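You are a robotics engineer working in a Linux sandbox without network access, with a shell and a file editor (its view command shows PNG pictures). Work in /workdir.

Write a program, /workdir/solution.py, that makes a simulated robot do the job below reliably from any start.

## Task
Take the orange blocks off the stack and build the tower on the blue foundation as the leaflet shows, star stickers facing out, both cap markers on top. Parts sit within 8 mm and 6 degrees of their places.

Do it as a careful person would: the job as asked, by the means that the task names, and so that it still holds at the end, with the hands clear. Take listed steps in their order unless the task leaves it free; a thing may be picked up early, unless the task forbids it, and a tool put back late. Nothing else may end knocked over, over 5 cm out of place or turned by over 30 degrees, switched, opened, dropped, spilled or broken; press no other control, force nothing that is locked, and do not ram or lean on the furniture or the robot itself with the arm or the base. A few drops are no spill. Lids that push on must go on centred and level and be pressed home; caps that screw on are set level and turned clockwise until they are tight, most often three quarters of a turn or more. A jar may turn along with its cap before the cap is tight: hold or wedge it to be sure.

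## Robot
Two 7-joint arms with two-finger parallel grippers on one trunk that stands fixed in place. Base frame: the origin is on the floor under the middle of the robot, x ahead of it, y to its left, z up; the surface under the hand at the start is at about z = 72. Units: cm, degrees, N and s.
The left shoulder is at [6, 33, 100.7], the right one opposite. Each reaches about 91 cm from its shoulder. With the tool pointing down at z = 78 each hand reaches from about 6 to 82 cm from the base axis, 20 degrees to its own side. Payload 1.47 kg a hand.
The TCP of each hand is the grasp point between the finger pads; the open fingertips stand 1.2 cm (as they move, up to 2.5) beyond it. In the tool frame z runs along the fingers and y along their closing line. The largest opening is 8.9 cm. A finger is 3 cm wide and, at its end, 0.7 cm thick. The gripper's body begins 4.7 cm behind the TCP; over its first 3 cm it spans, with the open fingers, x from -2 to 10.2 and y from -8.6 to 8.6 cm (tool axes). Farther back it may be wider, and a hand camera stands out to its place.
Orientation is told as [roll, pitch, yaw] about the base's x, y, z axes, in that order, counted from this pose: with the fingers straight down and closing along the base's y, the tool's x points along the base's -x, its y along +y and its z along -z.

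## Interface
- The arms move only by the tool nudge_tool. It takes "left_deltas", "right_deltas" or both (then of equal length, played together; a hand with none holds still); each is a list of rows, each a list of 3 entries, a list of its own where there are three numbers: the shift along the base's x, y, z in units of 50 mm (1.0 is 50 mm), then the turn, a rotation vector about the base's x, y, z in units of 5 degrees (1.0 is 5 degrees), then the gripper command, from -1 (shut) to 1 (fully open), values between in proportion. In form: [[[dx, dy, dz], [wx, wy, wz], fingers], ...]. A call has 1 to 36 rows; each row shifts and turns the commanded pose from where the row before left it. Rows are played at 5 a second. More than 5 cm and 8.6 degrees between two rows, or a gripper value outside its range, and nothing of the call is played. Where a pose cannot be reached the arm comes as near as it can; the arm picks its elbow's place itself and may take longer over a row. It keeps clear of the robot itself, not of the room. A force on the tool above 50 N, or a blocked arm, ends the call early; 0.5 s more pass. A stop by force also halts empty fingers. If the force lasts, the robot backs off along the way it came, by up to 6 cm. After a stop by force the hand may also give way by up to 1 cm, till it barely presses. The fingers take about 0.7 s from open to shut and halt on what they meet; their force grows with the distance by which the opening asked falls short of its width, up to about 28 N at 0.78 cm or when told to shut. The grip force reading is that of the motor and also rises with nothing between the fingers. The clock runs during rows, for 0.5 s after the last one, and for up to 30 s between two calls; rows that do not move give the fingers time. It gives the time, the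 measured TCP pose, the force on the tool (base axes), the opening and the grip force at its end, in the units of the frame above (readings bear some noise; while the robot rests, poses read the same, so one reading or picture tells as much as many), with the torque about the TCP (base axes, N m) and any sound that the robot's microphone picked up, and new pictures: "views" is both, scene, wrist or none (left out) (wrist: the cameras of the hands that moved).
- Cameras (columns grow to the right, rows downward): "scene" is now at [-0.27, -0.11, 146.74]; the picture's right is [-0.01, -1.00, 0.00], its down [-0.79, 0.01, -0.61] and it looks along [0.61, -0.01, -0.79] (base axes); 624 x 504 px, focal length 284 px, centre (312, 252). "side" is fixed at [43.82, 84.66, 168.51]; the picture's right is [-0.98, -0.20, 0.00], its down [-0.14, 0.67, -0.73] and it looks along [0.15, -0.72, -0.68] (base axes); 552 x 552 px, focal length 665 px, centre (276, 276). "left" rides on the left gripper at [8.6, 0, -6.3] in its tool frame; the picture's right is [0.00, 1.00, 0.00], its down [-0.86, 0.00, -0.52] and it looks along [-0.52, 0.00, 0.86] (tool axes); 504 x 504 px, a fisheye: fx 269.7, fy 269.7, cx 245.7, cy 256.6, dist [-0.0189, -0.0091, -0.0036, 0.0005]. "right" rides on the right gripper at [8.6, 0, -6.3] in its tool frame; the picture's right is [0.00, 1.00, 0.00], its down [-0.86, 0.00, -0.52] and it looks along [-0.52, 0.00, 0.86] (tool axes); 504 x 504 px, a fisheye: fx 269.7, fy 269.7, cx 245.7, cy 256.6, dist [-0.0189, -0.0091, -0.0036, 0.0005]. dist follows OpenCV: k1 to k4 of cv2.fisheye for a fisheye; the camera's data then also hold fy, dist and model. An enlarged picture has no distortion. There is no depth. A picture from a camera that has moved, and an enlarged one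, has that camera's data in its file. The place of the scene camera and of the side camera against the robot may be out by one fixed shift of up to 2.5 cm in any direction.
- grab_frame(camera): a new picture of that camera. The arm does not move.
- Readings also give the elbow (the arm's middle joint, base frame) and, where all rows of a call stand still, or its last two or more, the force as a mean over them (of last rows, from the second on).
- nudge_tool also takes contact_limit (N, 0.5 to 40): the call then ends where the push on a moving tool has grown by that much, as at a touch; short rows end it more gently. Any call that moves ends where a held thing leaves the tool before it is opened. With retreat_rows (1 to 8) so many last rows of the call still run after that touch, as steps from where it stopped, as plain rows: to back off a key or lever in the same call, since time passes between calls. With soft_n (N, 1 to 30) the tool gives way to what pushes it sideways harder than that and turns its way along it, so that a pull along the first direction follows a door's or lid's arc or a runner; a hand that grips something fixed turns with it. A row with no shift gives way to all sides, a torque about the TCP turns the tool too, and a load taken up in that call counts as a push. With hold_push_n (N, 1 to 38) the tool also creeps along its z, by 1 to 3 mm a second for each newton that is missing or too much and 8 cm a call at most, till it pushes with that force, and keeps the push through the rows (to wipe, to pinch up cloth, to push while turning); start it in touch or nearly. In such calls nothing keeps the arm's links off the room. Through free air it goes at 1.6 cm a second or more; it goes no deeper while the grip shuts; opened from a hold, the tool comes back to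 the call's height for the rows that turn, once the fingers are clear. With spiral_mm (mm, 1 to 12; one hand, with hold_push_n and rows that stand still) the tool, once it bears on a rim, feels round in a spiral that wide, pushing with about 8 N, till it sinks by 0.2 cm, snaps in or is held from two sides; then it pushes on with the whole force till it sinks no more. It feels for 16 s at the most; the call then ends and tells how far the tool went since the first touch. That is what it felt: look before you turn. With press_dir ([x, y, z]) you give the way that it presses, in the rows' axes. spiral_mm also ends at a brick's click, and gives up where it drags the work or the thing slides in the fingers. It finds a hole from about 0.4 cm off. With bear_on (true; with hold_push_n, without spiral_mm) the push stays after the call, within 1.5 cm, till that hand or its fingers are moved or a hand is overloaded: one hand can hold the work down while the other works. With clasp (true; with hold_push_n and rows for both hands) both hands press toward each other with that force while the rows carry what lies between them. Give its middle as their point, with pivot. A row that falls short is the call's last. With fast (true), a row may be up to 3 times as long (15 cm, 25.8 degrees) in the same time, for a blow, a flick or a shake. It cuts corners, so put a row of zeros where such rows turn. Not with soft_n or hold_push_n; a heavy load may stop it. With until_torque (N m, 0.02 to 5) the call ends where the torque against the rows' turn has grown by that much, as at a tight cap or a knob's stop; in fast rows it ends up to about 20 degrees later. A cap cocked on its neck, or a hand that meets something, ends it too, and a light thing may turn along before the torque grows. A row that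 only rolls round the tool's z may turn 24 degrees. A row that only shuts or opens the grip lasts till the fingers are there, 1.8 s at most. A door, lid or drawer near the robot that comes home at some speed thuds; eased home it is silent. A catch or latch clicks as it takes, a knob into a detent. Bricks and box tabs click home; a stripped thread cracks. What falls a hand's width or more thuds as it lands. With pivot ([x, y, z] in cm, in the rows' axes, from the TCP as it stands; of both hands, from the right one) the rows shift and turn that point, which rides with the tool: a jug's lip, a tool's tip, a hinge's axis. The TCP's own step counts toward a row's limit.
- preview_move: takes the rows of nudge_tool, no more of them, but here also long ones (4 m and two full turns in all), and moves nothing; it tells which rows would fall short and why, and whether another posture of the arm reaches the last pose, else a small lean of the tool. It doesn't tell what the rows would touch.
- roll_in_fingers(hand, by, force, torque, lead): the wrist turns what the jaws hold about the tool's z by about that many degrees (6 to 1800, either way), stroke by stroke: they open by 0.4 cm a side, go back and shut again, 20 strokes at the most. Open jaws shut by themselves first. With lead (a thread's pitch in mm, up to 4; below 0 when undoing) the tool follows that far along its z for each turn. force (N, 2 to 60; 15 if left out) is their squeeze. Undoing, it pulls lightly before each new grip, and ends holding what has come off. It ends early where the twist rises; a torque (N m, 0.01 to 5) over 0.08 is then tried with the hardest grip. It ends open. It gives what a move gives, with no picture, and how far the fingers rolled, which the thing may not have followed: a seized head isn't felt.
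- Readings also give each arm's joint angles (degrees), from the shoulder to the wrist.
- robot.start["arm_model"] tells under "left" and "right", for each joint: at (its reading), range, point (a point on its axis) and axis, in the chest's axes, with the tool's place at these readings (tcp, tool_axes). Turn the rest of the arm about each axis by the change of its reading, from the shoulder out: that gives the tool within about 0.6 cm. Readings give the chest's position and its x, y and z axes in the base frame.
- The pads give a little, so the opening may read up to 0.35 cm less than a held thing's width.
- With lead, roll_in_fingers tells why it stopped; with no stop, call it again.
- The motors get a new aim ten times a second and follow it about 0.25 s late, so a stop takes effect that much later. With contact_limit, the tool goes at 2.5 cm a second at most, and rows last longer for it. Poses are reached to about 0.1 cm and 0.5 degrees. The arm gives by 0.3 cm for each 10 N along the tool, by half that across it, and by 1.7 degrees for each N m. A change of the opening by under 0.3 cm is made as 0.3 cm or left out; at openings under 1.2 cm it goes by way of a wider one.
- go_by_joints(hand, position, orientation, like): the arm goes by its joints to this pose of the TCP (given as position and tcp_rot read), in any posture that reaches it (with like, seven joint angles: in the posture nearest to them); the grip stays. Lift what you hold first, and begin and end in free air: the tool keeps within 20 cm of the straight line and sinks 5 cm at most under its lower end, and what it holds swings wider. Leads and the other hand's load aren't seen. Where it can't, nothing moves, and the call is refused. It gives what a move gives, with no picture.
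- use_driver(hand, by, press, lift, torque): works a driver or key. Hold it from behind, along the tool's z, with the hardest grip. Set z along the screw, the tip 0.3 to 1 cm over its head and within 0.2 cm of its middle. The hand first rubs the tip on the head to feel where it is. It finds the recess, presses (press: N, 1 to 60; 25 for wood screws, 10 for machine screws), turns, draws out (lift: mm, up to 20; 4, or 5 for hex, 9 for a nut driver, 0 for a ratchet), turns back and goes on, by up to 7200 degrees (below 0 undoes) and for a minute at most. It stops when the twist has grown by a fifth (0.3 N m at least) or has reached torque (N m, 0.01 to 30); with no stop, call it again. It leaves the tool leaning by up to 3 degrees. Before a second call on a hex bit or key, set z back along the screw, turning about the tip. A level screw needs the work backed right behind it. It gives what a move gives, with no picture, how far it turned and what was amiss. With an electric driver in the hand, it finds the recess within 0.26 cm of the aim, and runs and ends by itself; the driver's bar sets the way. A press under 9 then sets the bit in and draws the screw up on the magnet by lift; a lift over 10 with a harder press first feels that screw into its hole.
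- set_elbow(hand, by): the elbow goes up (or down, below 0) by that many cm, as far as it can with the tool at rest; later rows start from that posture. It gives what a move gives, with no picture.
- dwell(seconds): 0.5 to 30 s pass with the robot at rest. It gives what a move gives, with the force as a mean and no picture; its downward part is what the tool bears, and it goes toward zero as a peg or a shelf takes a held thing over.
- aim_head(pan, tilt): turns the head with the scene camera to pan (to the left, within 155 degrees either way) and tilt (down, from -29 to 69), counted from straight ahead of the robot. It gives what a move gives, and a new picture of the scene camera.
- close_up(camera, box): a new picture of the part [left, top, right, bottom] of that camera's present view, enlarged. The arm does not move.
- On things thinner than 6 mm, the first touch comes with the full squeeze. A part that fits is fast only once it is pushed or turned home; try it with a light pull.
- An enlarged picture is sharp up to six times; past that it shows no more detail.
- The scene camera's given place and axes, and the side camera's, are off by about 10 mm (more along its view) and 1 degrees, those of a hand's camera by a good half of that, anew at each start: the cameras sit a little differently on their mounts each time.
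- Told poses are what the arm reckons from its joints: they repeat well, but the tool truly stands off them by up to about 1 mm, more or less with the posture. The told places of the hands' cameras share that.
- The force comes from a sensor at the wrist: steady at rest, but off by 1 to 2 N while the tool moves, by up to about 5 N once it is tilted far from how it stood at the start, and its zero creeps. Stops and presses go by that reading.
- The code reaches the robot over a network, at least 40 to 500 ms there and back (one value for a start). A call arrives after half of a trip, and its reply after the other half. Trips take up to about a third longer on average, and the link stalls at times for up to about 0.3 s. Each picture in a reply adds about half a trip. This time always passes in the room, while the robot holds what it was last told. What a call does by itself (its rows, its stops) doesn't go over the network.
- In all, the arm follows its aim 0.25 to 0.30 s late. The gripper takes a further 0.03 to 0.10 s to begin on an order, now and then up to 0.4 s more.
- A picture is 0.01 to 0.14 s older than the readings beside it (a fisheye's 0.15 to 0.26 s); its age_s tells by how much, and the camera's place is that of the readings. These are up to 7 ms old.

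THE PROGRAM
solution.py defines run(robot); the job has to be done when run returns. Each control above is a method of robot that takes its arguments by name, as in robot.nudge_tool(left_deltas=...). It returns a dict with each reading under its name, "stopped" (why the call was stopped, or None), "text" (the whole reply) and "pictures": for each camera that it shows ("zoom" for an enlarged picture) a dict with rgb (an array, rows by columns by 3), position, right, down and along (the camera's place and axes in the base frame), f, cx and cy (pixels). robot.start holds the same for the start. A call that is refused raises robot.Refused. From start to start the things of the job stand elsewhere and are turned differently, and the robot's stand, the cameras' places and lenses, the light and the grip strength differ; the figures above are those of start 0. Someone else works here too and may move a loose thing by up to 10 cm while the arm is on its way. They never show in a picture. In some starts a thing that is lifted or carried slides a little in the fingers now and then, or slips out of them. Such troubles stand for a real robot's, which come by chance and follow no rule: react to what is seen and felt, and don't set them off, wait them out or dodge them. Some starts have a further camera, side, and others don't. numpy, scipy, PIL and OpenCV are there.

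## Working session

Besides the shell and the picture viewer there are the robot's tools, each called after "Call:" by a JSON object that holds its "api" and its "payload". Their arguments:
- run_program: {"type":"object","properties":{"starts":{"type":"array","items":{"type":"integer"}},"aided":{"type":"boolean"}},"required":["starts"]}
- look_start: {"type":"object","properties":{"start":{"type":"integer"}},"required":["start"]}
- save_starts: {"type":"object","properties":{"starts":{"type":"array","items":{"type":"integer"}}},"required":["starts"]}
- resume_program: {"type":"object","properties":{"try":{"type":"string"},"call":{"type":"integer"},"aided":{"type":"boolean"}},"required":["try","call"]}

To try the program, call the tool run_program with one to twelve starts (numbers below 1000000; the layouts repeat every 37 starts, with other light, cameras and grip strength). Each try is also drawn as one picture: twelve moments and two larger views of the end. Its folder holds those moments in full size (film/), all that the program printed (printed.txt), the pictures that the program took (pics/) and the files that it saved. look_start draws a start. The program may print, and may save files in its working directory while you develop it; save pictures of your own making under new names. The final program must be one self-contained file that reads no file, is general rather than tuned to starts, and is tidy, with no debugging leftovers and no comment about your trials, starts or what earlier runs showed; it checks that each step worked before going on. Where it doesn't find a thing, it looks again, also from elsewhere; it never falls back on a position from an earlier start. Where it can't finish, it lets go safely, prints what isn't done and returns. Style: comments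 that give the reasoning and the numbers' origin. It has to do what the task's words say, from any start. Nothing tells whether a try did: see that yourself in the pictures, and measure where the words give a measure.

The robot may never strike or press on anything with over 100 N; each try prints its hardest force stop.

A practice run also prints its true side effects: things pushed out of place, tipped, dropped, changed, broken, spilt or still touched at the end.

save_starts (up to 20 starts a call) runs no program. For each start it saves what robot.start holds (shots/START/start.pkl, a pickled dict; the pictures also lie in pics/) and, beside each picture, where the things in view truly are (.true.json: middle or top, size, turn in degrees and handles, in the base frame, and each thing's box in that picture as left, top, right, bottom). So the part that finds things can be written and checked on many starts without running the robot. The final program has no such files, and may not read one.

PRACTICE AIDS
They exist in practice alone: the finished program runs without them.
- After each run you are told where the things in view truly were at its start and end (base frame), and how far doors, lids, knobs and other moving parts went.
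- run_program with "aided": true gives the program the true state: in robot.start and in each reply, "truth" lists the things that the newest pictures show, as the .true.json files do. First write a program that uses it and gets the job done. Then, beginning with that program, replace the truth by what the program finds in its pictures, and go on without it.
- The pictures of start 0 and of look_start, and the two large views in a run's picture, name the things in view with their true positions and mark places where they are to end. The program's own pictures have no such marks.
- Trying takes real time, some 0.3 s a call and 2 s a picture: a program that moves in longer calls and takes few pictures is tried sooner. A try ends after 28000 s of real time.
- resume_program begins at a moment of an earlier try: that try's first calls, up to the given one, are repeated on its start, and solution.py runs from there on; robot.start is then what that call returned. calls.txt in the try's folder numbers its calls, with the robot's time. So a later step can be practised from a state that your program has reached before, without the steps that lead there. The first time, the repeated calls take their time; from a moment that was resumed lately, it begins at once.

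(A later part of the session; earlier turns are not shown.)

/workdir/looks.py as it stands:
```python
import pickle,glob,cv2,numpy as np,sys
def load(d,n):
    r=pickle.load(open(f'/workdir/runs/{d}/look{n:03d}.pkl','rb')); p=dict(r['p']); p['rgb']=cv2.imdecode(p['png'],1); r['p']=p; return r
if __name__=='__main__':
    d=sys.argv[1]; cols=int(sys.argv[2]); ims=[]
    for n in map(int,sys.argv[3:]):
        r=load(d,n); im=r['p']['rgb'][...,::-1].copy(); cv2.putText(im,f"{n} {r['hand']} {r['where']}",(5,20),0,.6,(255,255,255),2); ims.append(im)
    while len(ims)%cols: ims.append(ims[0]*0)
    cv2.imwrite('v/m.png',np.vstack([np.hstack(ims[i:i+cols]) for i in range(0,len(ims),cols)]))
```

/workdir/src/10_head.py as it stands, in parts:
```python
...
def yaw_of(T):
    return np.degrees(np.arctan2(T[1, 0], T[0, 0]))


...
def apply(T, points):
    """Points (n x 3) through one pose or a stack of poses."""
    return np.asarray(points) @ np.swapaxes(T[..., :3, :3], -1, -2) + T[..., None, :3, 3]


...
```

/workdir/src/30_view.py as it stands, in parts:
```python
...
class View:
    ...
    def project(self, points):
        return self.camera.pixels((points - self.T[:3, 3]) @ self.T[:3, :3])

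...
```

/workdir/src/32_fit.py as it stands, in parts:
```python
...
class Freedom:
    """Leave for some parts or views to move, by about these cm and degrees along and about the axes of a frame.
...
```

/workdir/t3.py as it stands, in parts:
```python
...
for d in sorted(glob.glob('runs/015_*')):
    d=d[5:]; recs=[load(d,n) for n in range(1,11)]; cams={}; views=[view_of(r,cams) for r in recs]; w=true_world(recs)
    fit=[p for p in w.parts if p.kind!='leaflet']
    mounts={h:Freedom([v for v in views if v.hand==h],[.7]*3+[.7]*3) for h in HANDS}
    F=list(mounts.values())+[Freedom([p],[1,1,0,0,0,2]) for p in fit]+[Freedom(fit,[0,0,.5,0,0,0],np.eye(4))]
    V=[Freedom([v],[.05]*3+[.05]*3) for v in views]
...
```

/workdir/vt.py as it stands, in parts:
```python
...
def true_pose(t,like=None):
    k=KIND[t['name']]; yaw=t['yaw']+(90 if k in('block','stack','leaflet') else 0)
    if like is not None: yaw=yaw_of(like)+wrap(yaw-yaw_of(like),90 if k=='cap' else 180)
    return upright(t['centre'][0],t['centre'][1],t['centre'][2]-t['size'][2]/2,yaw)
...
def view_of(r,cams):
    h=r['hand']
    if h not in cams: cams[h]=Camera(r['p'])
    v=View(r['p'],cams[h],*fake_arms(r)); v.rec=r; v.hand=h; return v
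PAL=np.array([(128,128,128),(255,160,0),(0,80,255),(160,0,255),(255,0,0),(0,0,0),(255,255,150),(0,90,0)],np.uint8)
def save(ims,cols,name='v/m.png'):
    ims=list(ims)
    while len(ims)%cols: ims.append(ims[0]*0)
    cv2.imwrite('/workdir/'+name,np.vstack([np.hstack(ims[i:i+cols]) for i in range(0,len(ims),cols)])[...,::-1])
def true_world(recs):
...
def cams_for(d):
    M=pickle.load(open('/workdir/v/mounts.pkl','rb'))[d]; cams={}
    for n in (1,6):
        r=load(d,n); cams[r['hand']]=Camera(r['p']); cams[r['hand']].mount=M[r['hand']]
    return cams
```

View /workdir/v/m.png

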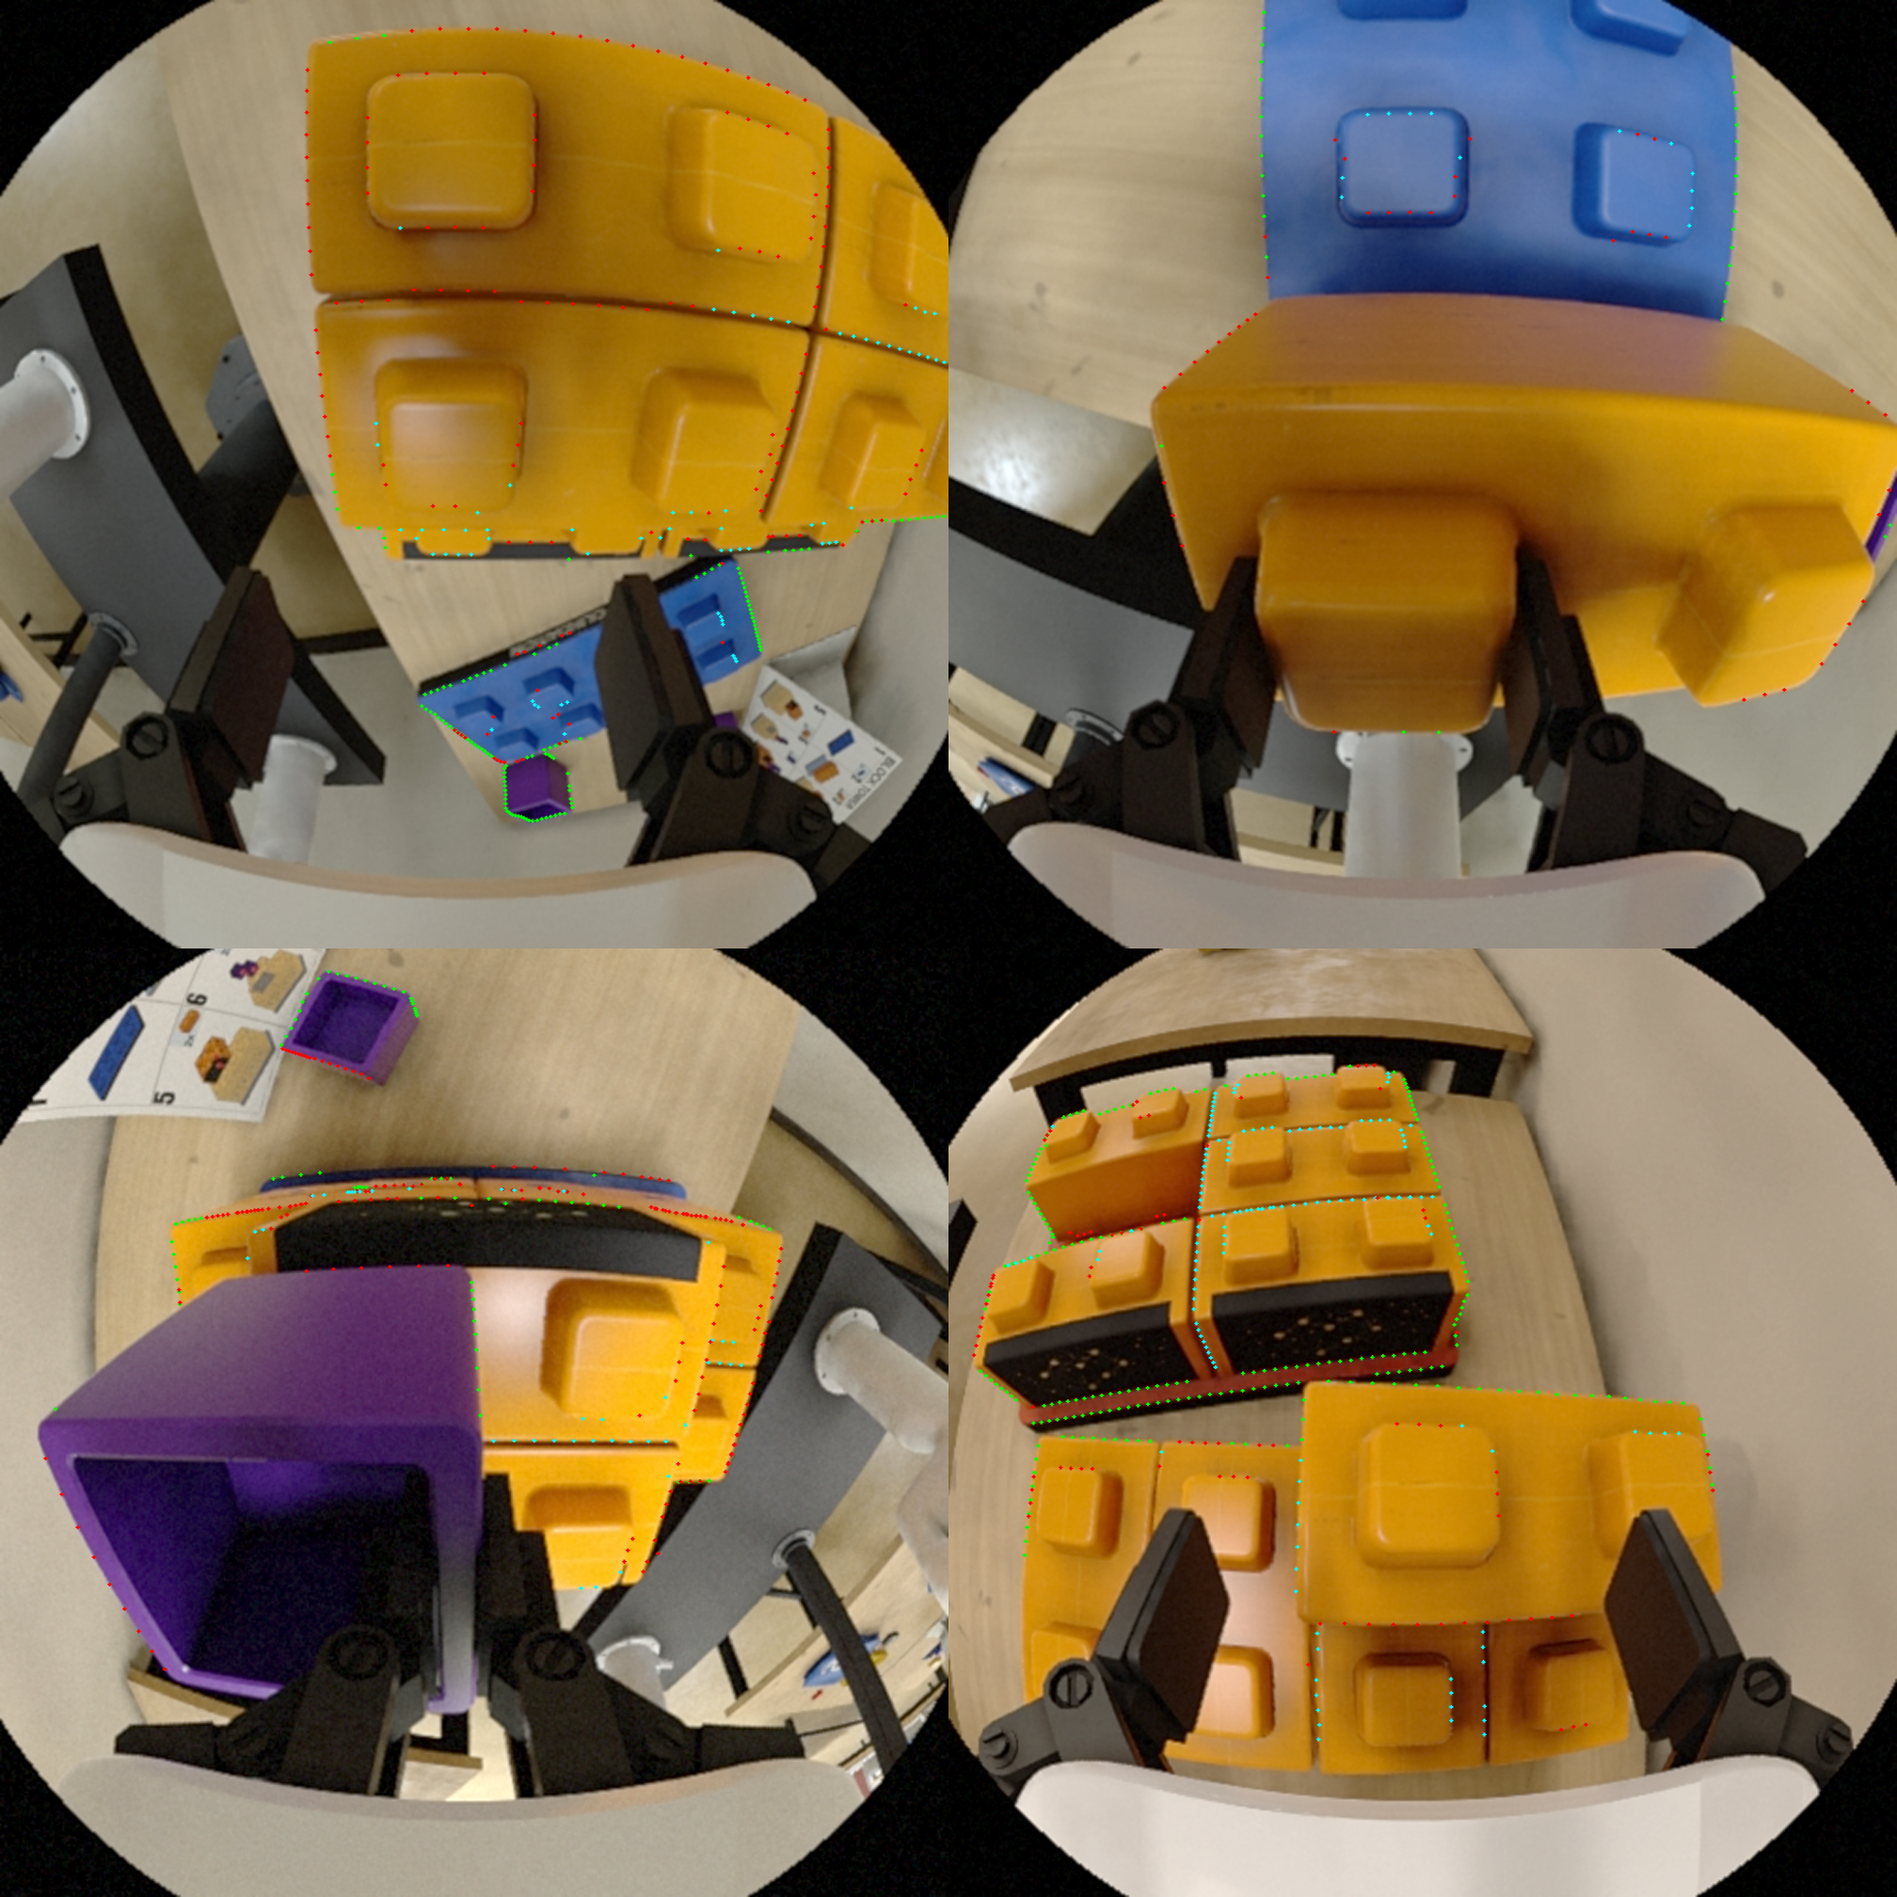

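```bash
cd /workdir && cat > t5.py <<'E'
from vt import *
M=pickle.load(open('v/mounts.pkl','rb')); ims=[]; acc=[]
def rect(v,T,lean,front,S=8):
    y,s=np.meshgrid(np.arange(23,-23,-1/S),np.arange(33,-2,-1/S)); P=np.dstack([front+s*np.sin(np.radians(lean)),y,s*np.cos(np.radians(lean))])
    px=v.project(apply(T,P.reshape(-1,3))).reshape(*y.shape,2); return cv2.remap(v.rgb,np.float32(px),None,cv2.INTER_LINEAR),v.at(v.classes,px)
for d in sorted(glob.glob('runs/015_*')):
    d=d[5:]; cams=cams_for(d); recs=[load(d,n) for n in (6,8,9)]; w=true_world(recs); L=[p for p in w.parts if p.kind=='leaflet']
    if not L: print(d,'none'); continue
    print(d,L[0].T[:3,3],yaw_of(L[0].T),[t['size'] for r in recs for t in r['truth'] if t['name']=='leaflet'][0])
    im,c=rect(view_of(recs[1],cams),L[0].T,30,-9.65); ims.append(np.uint8(np.clip(im*220/np.percentile(im,90),0,255))); acc.append(PAL[c])
save(ims+[np.uint8(np.mean(ims,0)),np.uint8(np.mean(acc,0))],4)
E
python3 t5.py
```

```text
015_start37 none
015_start38 none
015_start41 none
015_start42 none
015_start49 none
015_start50 none
015_start51 none
015_start52 none
015_start55 none
015_start62 none
015_start68 none
015_start71 none
numpy/_core/fromnumeric.py:3860: RuntimeWarning: Mean of empty slice.
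  return _methods._mean(a, axis=axis, dtype=dtype,
numpy/_core/_methods.py:144: RuntimeWarning: invalid value encountered in scalar divide
  ret = ret.dtype.type(ret / rcount)
/workdir/t5.py:11: RuntimeWarning: invalid value encountered in cast
  save(ims+[np.uint8(np.mean(ims,0)),np.uint8(np.mean(acc,0))],4)
```

View /workdir/v/m.png

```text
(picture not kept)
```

```bash
cd /workdir && cat truth.py; python3 - <<'E'
import pickle,glob,json
for n in (1,6,8): print([t['name'] for t in pickle.load(open(f'/workdir/runs/015_start41/look{n:03d}.pkl','rb'))['truth']])
print(glob.glob('/workdir/shots/4/pics/*'))
for f in glob.glob('/workdir/shots/4/pics/*true.json'):
    print(f,[ (t.get('name')) for t in (lambda j: j if isinstance(j,list) else j.get('things',j))(json.load(open(f)))])
E
grep -l leaflet shots/*/pics/*true.json | wc -l; grep -c leaflet runs/015_start41/log.jsonl; cat runs/015_start41/out.txt | head -3
```

```text
import json,glob,numpy as np,pickle
def Rz2(a): a=np.radians(a); return np.array([[np.cos(a),-np.sin(a)],[np.sin(a),np.cos(a)]])
def layout(i):
    T={}
    for f in glob.glob(f'/workdir/shots/{i}/pics/*.true.json'):
        for t in json.load(open(f))['things']: T[(t['name'],tuple(t['centre']))]=t
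    T=list(T.values())
    F=[t for t in T if t['name'].startswith('found')][0]
    st=sorted([t for t in T if t['name'].startswith('star')],key=lambda t:t['centre'][0])
    d=np.array(st[1]['centre'][:2])-st[0]['centre'][:2]; a=np.degrees(np.arctan2(d[1],d[0]))
    c=np.mean([t['centre'][:2] for t in T if 'block' in t['name'] and t['centre'][2]<85],0)
    caps=[(t['centre'][0],t['centre'][1],t['yaw']) for t in T if t['name'].startswith('cap')]
    return dict(found=(F['centre'][0],F['centre'][1],F['yaw']),stack=(c[0],c[1],a),caps=caps)
['foundation plate', 'practice block', 'practice block', 'practice block', 'practice block', 'practice block', 'practice block', 'practice block', 'practice block', 'starred practice block', 'starred practice block', 'cap marker', 'cap marker']
['foundation plate', 'practice block', 'practice block', 'practice block', 'practice block', 'practice block', 'practice block', 'practice block', 'practice block', 'starred practice block', 'starred practice block', 'cap marker', 'cap marker']
['foundation plate', 'practice block', 'practice block', 'practice block', 'practice block', 'practice block', 'practice block', 'practice block', 'practice block', 'starred practice block', 'starred practice block', 'cap marker', 'cap marker']
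['/workdir/shots/4/pics/000_scene.png', '/workdir/shots/4/pics/000_left.json', '/workdir/shots/4/pics/000_left.png', '/workdir/shots/4/pics/000_side.true.json', '/workdir/shots/4/pics/000_scene.json', '/workdir/shots/4/pics/000_scene.true.json', '/workdir/shots/4/pics/000_right.true.json', '/workdir/shots/4/pics/000_right.png', '/workdir/shots/4/pics/000_left.true.json', '/workdir/shots/4/pics/000_side.json', '/workdir/shots/4/pics/000_right.json', '/workdir/shots/4/pics/000_side.png']
/workdir/shots/4/pics/000_side.true.json ['foundation plate', 'practice block', 'practice block', 'practice block', 'practice block', 'practice block', 'practice block', 'practice block', 'practice block', 'starred practice block', 'starred practice block', 'cap marker', 'cap marker']
/workdir/shots/4/pics/000_scene.true.json ['foundation plate', 'practice block', 'practice block', 'practice block', 'practice block', 'practice block', 'practice block', 'practice block', 'practice block', 'starred practice block', 'starred practice block', 'cap marker', 'cap marker']
/workdir/shots/4/pics/000_right.true.json ['foundation plate', 'practice block', 'practice block', 'practice block', 'practice block', 'practice block', 'practice block', 'practice block', 'practice block', 'starred practice block', 'starred practice block', 'cap marker', 'cap marker']
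/workdir/shots/4/pics/000_left.true.json ['foundation plate', 'practice block', 'practice block', 'practice block', 'practice block', 'practice block', 'practice block', 'practice block', 'practice block', 'starred practice block', 'starred practice block', 'cap marker', 'cap marker']
4
19
found ['foundation', 'block', 'block', 'block', 'block', 'block', 'block', 'block', 'block', 'block', 'block', 'cap', 'cap']
53s step 2, block 1 left lean 0 tip 0 [54.9 25.6 85.2] [ 41.4 -27.1  75. ]
   gripped 5.29 [0. 0. 0.]
```

```bash
cd /workdir && python3 - <<'E'
import pickle,glob,json
for d in sorted(glob.glob('/workdir/runs/01[35]_*')):
    for f in sorted(glob.glob(d+'/look*.pkl')):
        L=[t for t in pickle.load(open(f,'rb'))['truth'] if t['name']=='leaflet']
        if L: print(f[14:],L[0]); break
for f in glob.glob('/workdir/shots/*/pics/*true.json'):
    for t in json.load(open(f))['things']:
        if t['name']=='leaflet': print(f,t)
E
python3 - <<'E'
s=open('/workdir/t3.py').read()
s=s.replace("glob.glob('runs/015_*')","glob.glob('runs/01[35]_*')").replace("range(1,11)","range(1,11 if d<'014' else 11) if n<=8 or d>'014'").replace("[Freedom([p],[1,1,0,0,0,2]) for p in fit]","[Freedom([p],[.1,.1,0,0,0,.5]) for p in fit]")
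open('/workdir/t3.py','w').write(s)
E
python3 t3.py | cut -c1-150
```

```text
013_start1/look049.pkl {'name': 'leaflet', 'centre': [82.7, -54.7, 85.3], 'size': [42.0, 19.3, 26.5], 'yaw': -95.0, 'tilt': 0, 'foot_top_z': [72.0, 98.5]}
013_start13/look009.pkl {'name': 'leaflet', 'centre': [76.5, -70.0, 85.3], 'size': [42.0, 19.3, 26.5], 'yaw': -87.0, 'tilt': 0, 'foot_top_z': [72.0, 98.5]}
013_start15/look010.pkl {'name': 'leaflet', 'centre': [87.3, -53.5, 85.3], 'size': [42.0, 19.3, 26.5], 'yaw': -90.0, 'tilt': 0, 'foot_top_z': [72.0, 98.5]}
013_start18/look010.pkl {'name': 'leaflet', 'centre': [78.9, -59.8, 85.3], 'size': [42.0, 19.3, 26.5], 'yaw': -94.0, 'tilt': 0, 'foot_top_z': [72.0, 98.5]}
013_start25/look053.pkl {'name': 'leaflet', 'centre': [89.0, -61.8, 85.3], 'size': [42.0, 19.3, 26.5], 'yaw': -91.0, 'tilt': 0, 'foot_top_z': [72.0, 98.5]}
013_start29/look034.pkl {'name': 'leaflet', 'centre': [77.9, -41.6, 85.3], 'size': [42.0, 19.3, 26.5], 'yaw': -90.0, 'tilt': 0, 'foot_top_z': [72.0, 98.5]}
013_start4/look043.pkl {'name': 'leaflet', 'centre': [92.3, -53.5, 85.3], 'size': [42.0, 19.3, 26.5], 'yaw': -90.0, 'tilt': 0, 'foot_top_z': [72.0, 98.5]}
013_start8/look034.pkl {'name': 'leaflet', 'centre': [81.5, -63.1, 85.3], 'size': [42.0, 19.3, 26.5], 'yaw': -88.0, 'tilt': 0, 'foot_top_z': [72.0, 98.5]}
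015_start37/look051.pkl {'name': 'leaflet', 'centre': [91.1, -58.1, 85.3], 'size': [42.0, 19.3, 26.5], 'yaw': -76.0, 'tilt': 0, 'foot_top_z': [72.0, 98.5]}
015_start38/look051.pkl {'name': 'leaflet', 'centre': [82.7, -54.7, 85.3], 'size': [42.0, 19.3, 26.5], 'yaw': -95.0, 'tilt': 0, 'foot_top_z': [72.0, 98.5]}
015_start41/look036.pkl {'name': 'leaflet', 'centre': [92.3, -53.5, 85.3], 'size': [42.0, 19.3, 26.5], 'yaw': -90.0, 'tilt': 0, 'foot_top_z': [72.0, 98.5]}
015_start42/look051.pkl {'name': 'leaflet', 'centre': [93.5, -53.2, 85.3], 'size': [42.0, 19.3, 26.5], 'yaw': -91.0, 'tilt': 0, 'foot_top_z': [72.0, 98.5]}
015_start49/look012.pkl {'name': 'leaflet', 'centre': [87.3, -43.5, 85.3], 'size': [42.0, 19.3, 26.5], 'yaw': -90.0, 'tilt': 0, 'foot_top_z': [72.0, 98.5]}
015_start50/look011.pkl {'name': 'leaflet', 'centre': [76.5, -70.0, 85.3], 'size': [42.0, 19.3, 26.5], 'yaw': -87.0, 'tilt': 0, 'foot_top_z': [72.0, 98.5]}
015_start52/look012.pkl {'name': 'leaflet', 'centre': [87.3, -53.5, 85.3], 'size': [42.0, 19.3, 26.5], 'yaw': -90.0, 'tilt': 0, 'foot_top_z': [72.0, 98.5]}
015_start55/look012.pkl {'name': 'leaflet', 'centre': [78.9, -59.8, 85.3], 'size': [42.0, 19.3, 26.5], 'yaw': -94.0, 'tilt': 0, 'foot_top_z': [72.0, 98.5]}
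015_start62/look055.pkl {'name': 'leaflet', 'centre': [89.0, -61.8, 85.3], 'size': [42.0, 19.3, 26.5], 'yaw': -91.0, 'tilt': 0, 'foot_top_z': [72.0, 98.5]}
015_start68/look012.pkl {'name': 'leaflet', 'centre': [75.3, -43.4, 85.3], 'size': [42.0, 19.3, 26.5], 'yaw': -99.0, 'tilt': 0, 'foot_top_z': [72.0, 98.5]}
/workdir/shots/34/pics/000_side.true.json {'name': 'leaflet', 'centre': [80.6, -54.0, 85.3], 'size': [42.0, 19.3, 26.5], 'yaw': -92.0, 'tilt': 0, 'foot_top_z': [72.0, 98.5], 'box': [0, 86, 99, 272]}
/workdir/shots/34/pics/000_scene.true.json {'name': 'leaflet', 'centre': [80.6, -54.0, 85.3], 'size': [42.0, 19.3, 26.5], 'yaw': -92.0, 'tilt': 0, 'foot_top_z': [72.0, 98.5], 'box': [430, 219, 624, 419]}
/workdir/shots/34/pics/000_right.true.json {'name': 'leaflet', 'centre': [80.6, -54.0, 85.3], 'size': [42.0, 19.3, 26.5], 'yaw': -92.0, 'tilt': 0, 'foot_top_z': [72.0, 98.5], 'box': [15, 247, 250, 425]}
/workdir/shots/34/pics/000_left.true.json {'name': 'leaflet', 'centre': [80.6, -54.0, 85.3], 'size': [42.0, 19.3, 26.5], 'yaw': -92.0, 'tilt': 0, 'foot_top_z': [72.0, 98.5], 'box': [-46, 281, 28, 393]}
013_start0 [ 0.15  0.13  0.59 -0.08  0.32 -0.21] [ 0.4   0.34 -0.14  0.33  0.03 -0.23] z -0.23 fnd [-0.13 -0.04 -0.05] blk [0.08 0.09 0.31] cap [0.01 
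013_start1 [-0.11  0.49  0.55 -0.32 -0.38  0.46] [ 0.18 -0.19 -0.94 -0.12  0.01  0.19] z -0.17 fnd [0.03 0.01 0.39] blk [0.08 0.14 0.27] cap [0.03 0.0
013_start13 [ 0.3   0.45  0.54 -0.3  -0.17 -0.41] [-0.1   0.35 -0.7  -0.13  0.6   0.1 ] z -0.09 fnd [-0.09  0.12 -0.37] blk [0.09 0.12 0.34] cap [0.14
013_start14 [ 0.35 -0.19 -1.52  0.19  0.   -0.21] [ 0.39  0.06 -1.   -0.2   0.19  0.6 ] z -0.16 fnd [ 0.01 -0.08 -0.13] blk [0.08 0.11 0.2 ] cap [0.08
013_start15 [-0.22 -0.28 -0.82 -0.8  -0.29  0.17] [ 0.15  0.29 -0.59  0.07  1.1  -0.49] z -0.23 fnd [-0.02 -0.05 -0.56] blk [0.05 0.21 0.33] cap [0.1 
013_start18 [-0.8   0.14 -0.95 -0.18  0.55 -0.51] [-0.19  0.21  0.49 -0.23  0.83  0.06] z -0.20 fnd [ 0.01  0.01 -0.35] blk [0.11 0.17 0.46] cap [0.05
013_start25 [ 0.12  0.04 -0.41  0.62  0.12  0.18] [-0.72  0.58  0.49  0.18  0.5  -0.41] z -0.24 fnd [ 0.11 -0.14  0.52] blk [0.18 0.1  0.24] cap [0.06
013_start29 [ 0.28  0.43 -0.28 -0.01  0.59  0.03] [-0.58  0.21 -0.99  0.44  0.28  0.64] z -0.21 fnd [-0.06 -0.05 -0.46] blk [0.08 0.08 0.31] cap [0.05
013_start34 [-0.01  0.45  0.1  -0.14 -0.22 -0.72] [-0.   -0.28 -0.41  0.25 -0.05 -0.16] z -0.21 fnd [-0.06 -0.07 -0.32] blk [0.05 0.06 0.49] cap [0.14
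013_start4 [-0.42  0.54  0.26 -0.04  0.44 -0.39] [-0.19  0.12 -0.27 -0.61  0.29 -0.11] z -0.04 fnd [-0.09 -0.09  0.29] blk [0.07 0.04 0.38] cap [0.06 
013_start5 [ 0.53  0.16  1.07 -0.39 -0.62 -0.34] [-0.17 -0.06  0.29  0.07  1.07  0.82] z -0.28 fnd [-0.07  0.01  0.46] blk [0.12 0.2  0.33] cap [0.01 
013_start8 [-0.06 -0.44 -0.13 -0.27 -0.34 -0.12] [-0.31 -0.33  0.54 -0.13  0.1   0.38] z -0.04 fnd [-0.04 -0.03  0.27] blk [0.07 0.08 0.28] cap [0.08 
015_start37 [-0.34  0.23  1.42  0.19 -0.33 -0.26] [-0.04  0.68  0.32  0.35  0.3  -0.49] z -0.06 fnd [-0.07  0.02  0.01] blk [0.07 0.15 0.15] cap [0.03
015_start38 [-0.34  0.37 -1.24  0.44 -0.54 -0.31] [0.32 0.21 0.66 0.47 0.2  0.2 ] z -0.34 fnd [0.03 0.01 0.41] blk [0.12 0.17 0.33] cap [0.03 0.11 0.3
015_start41 [ 0.64  0.22  0.06 -0.37 -0.32 -0.2 ] [ 0.09  0.7   0.12 -0.41  0.25  0.07] z -0.15 fnd [-0.13 -0.02  0.24] blk [0.07 0.17 0.45] cap [0.1 
015_start42 [-0.16  0.1  -0.69 -0.28 -0.29 -0.44] [-0.33  0.26  0.06  0.47 -0.31  0.36] z -0.15 fnd [-0.02 -0.02  0.43] blk [0.1  0.18 0.41] cap [0.04
015_start49 [-0.2  -0.07 -0.35 -0.07 -0.17  0.53] [-0.07  0.36 -0.58 -0.17  0.37  0.53] z -0.05 fnd [-0.13  0.03 -0.13] blk [0.12 0.17 0.51] cap [0.03
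015_start50 [ 0.01 -0.43  1.29 -0.31  0.47  0.15] [-0.47  0.13 -0.63  0.3   0.22 -0.12] z -0.06 fnd [-0.17  0.08 -0.31] blk [0.1  0.07 0.4 ] cap [0.14
015_start51 [-0.44  0.2  -1.03  0.47 -0.5   0.27] [ 0.35  0.26 -0.42  0.21  0.56 -0.01] z -0.28 fnd [-0.07 -0.08 -0.12] blk [0.06 0.18 0.24] cap [0.08
015_start52 [ 0.73 -0.32 -0.17 -0.18  0.11  0.03] [ 0.35  0.55 -0.75  0.69 -0.04  0.21] z -0.18 fnd [ 0.03 -0.08 -0.45] blk [0.09 0.16 0.23] cap [0.08
015_start55 [ 0.1  -0.23 -0.38 -0.02 -0.46  0.31] [ 0.12  0.43 -0.95 -0.19 -0.18  0.32] z -0.21 fnd [ 0.11 -0.03 -0.34] blk [0.06 0.15 0.35] cap [0.11
015_start62 [ 0.13 -0.07  0.17 -0.23 -0.11  0.08] [-0.1   0.82  0.2  -0.18 -0.01 -0.02] z -0.16 fnd [ 0.06 -0.16  0.38] blk [0.08 0.1  0.14] cap [0.06
015_start68 [ 0.09  0.3  -0.52 -0.05  0.36  0.13] [-0.1  -0.24  0.32  0.44  0.29  0.34] z -0.18 fnd [-0.11 -0.04 -0.35] blk [0.04 0.1  0.49] cap [0.09
015_start71 [-0.3  -0.05  0.4  -0.22  0.53  0.36] [-0.43 -0.19  0.09 -0.3   0.55 -0.23] z -0.04 fnd [-0.08 -0.1  -0.37] blk [0.12 0.03 0.41] cap [0.13
('block', 0, False) 9118 med -0.026 mad 0.069
('block', 0, True) 13446 med 0.002 mad 0.166
('block', 1, False) 8706 med 0.021 mad 0.103
('block', 1, True) 5439 med -0.407 mad 0.585
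('block', 2, False) 6104 med 0.017 mad 0.095
('block', 2, True) 4682 med 0.016 mad 0.308
('block', 10, False) 1006 med -0.083 mad 0.131
('block', 10, True) 13363 med -0.081 mad 0.191
('cap', 0, False) 5640 med 0.055 mad 0.102
('cap', 0, True) 117 med 0.537 mad 0.214
('cap', 1, False) 3884 med 0.176 mad 0.173
('cap', 2, False) 5025 med 0.159 mad 0.099
('cap', 2, True) 87 med 0.067 mad 0.161
('foundation', 0, False) 23881 med 0.050 mad 0.072
('foundation', 10, False) 187 med -0.134 mad 0.084
('foundation', 10, True) 13434 med 0.045 mad 0.239
```

```bash
cd /workdir && python3 - <<'E'
import pickle,glob,json
out={}
for d in sorted(glob.glob('/workdir/runs/01[35]_*')):
    for f in sorted(glob.glob(d+'/look*.pkl')):
        L=[t for t in pickle.load(open(f,'rb'))['truth'] if t['name']=='leaflet']
        if L: out[int(d.split('start')[1])%37]=L[0]; break
out[34]={'name': 'leaflet', 'centre': [80.6, -54.0, 85.3], 'size': [42.0, 19.3, 26.5], 'yaw': -92.0}
pickle.dump(out,open('v/leaflets.pkl','wb')); print(sorted(out))
E
cat > t5.py <<'E'
from vt import *
LF=pickle.load(open('v/leaflets.pkl','rb')); ims=[]; acc=[]
def rect(v,T,lean,front,S=8):
    y,s=np.meshgrid(np.arange(23,-23,-1/S),np.arange(33,-2,-1/S)); P=np.dstack([front+s*np.sin(np.radians(lean)),y,s*np.cos(np.radians(lean))])
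    px=v.project(apply(T,P.reshape(-1,3))).reshape(*y.shape,2); return cv2.remap(v.rgb,np.float32(px),None,cv2.INTER_LINEAR),v.at(v.classes,px)
for d in sorted(glob.glob('runs/015_*'))+['runs/013_start8','runs/013_start29']:
    d=d[5:]; cams=cams_for(d); T=true_pose(LF[int(d.split('start')[1])%37])
    im,c=rect(view_of(load(d,8 if d>'014' else 7),cams),T,30,-9.65); ims.append(np.uint8(np.clip(im*220/np.percentile(im,90),0,255))); acc.append(PAL[c])
save(ims+[np.uint8(np.mean(ims[:12],0)),np.uint8(np.mean(acc[:12],0))],4)
E
python3 t5.py
```

```text
[0, 1, 4, 5, 8, 12, 13, 15, 18, 25, 29, 31, 34]Traceback (most recent call last):
  File "/workdir/t5.py", line 7, in <module>
    d=d[5:]; cams=cams_for(d); T=true_pose(LF[int(d.split('start')[1])%37])
                                           ~~^^^^^^^^^^^^^^^^^^^^^^^^^^^^^
KeyError: 14
```

View /workdir/v/m.png

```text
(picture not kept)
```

```bash
cd /workdir && sed -i "s/    d=d\[5:\]; cams/    if '51' in d: d='runs\/013_start34'\n    d=d[5:]; cams/" t5.py && python3 t5.py
```

```text
(no output)
```

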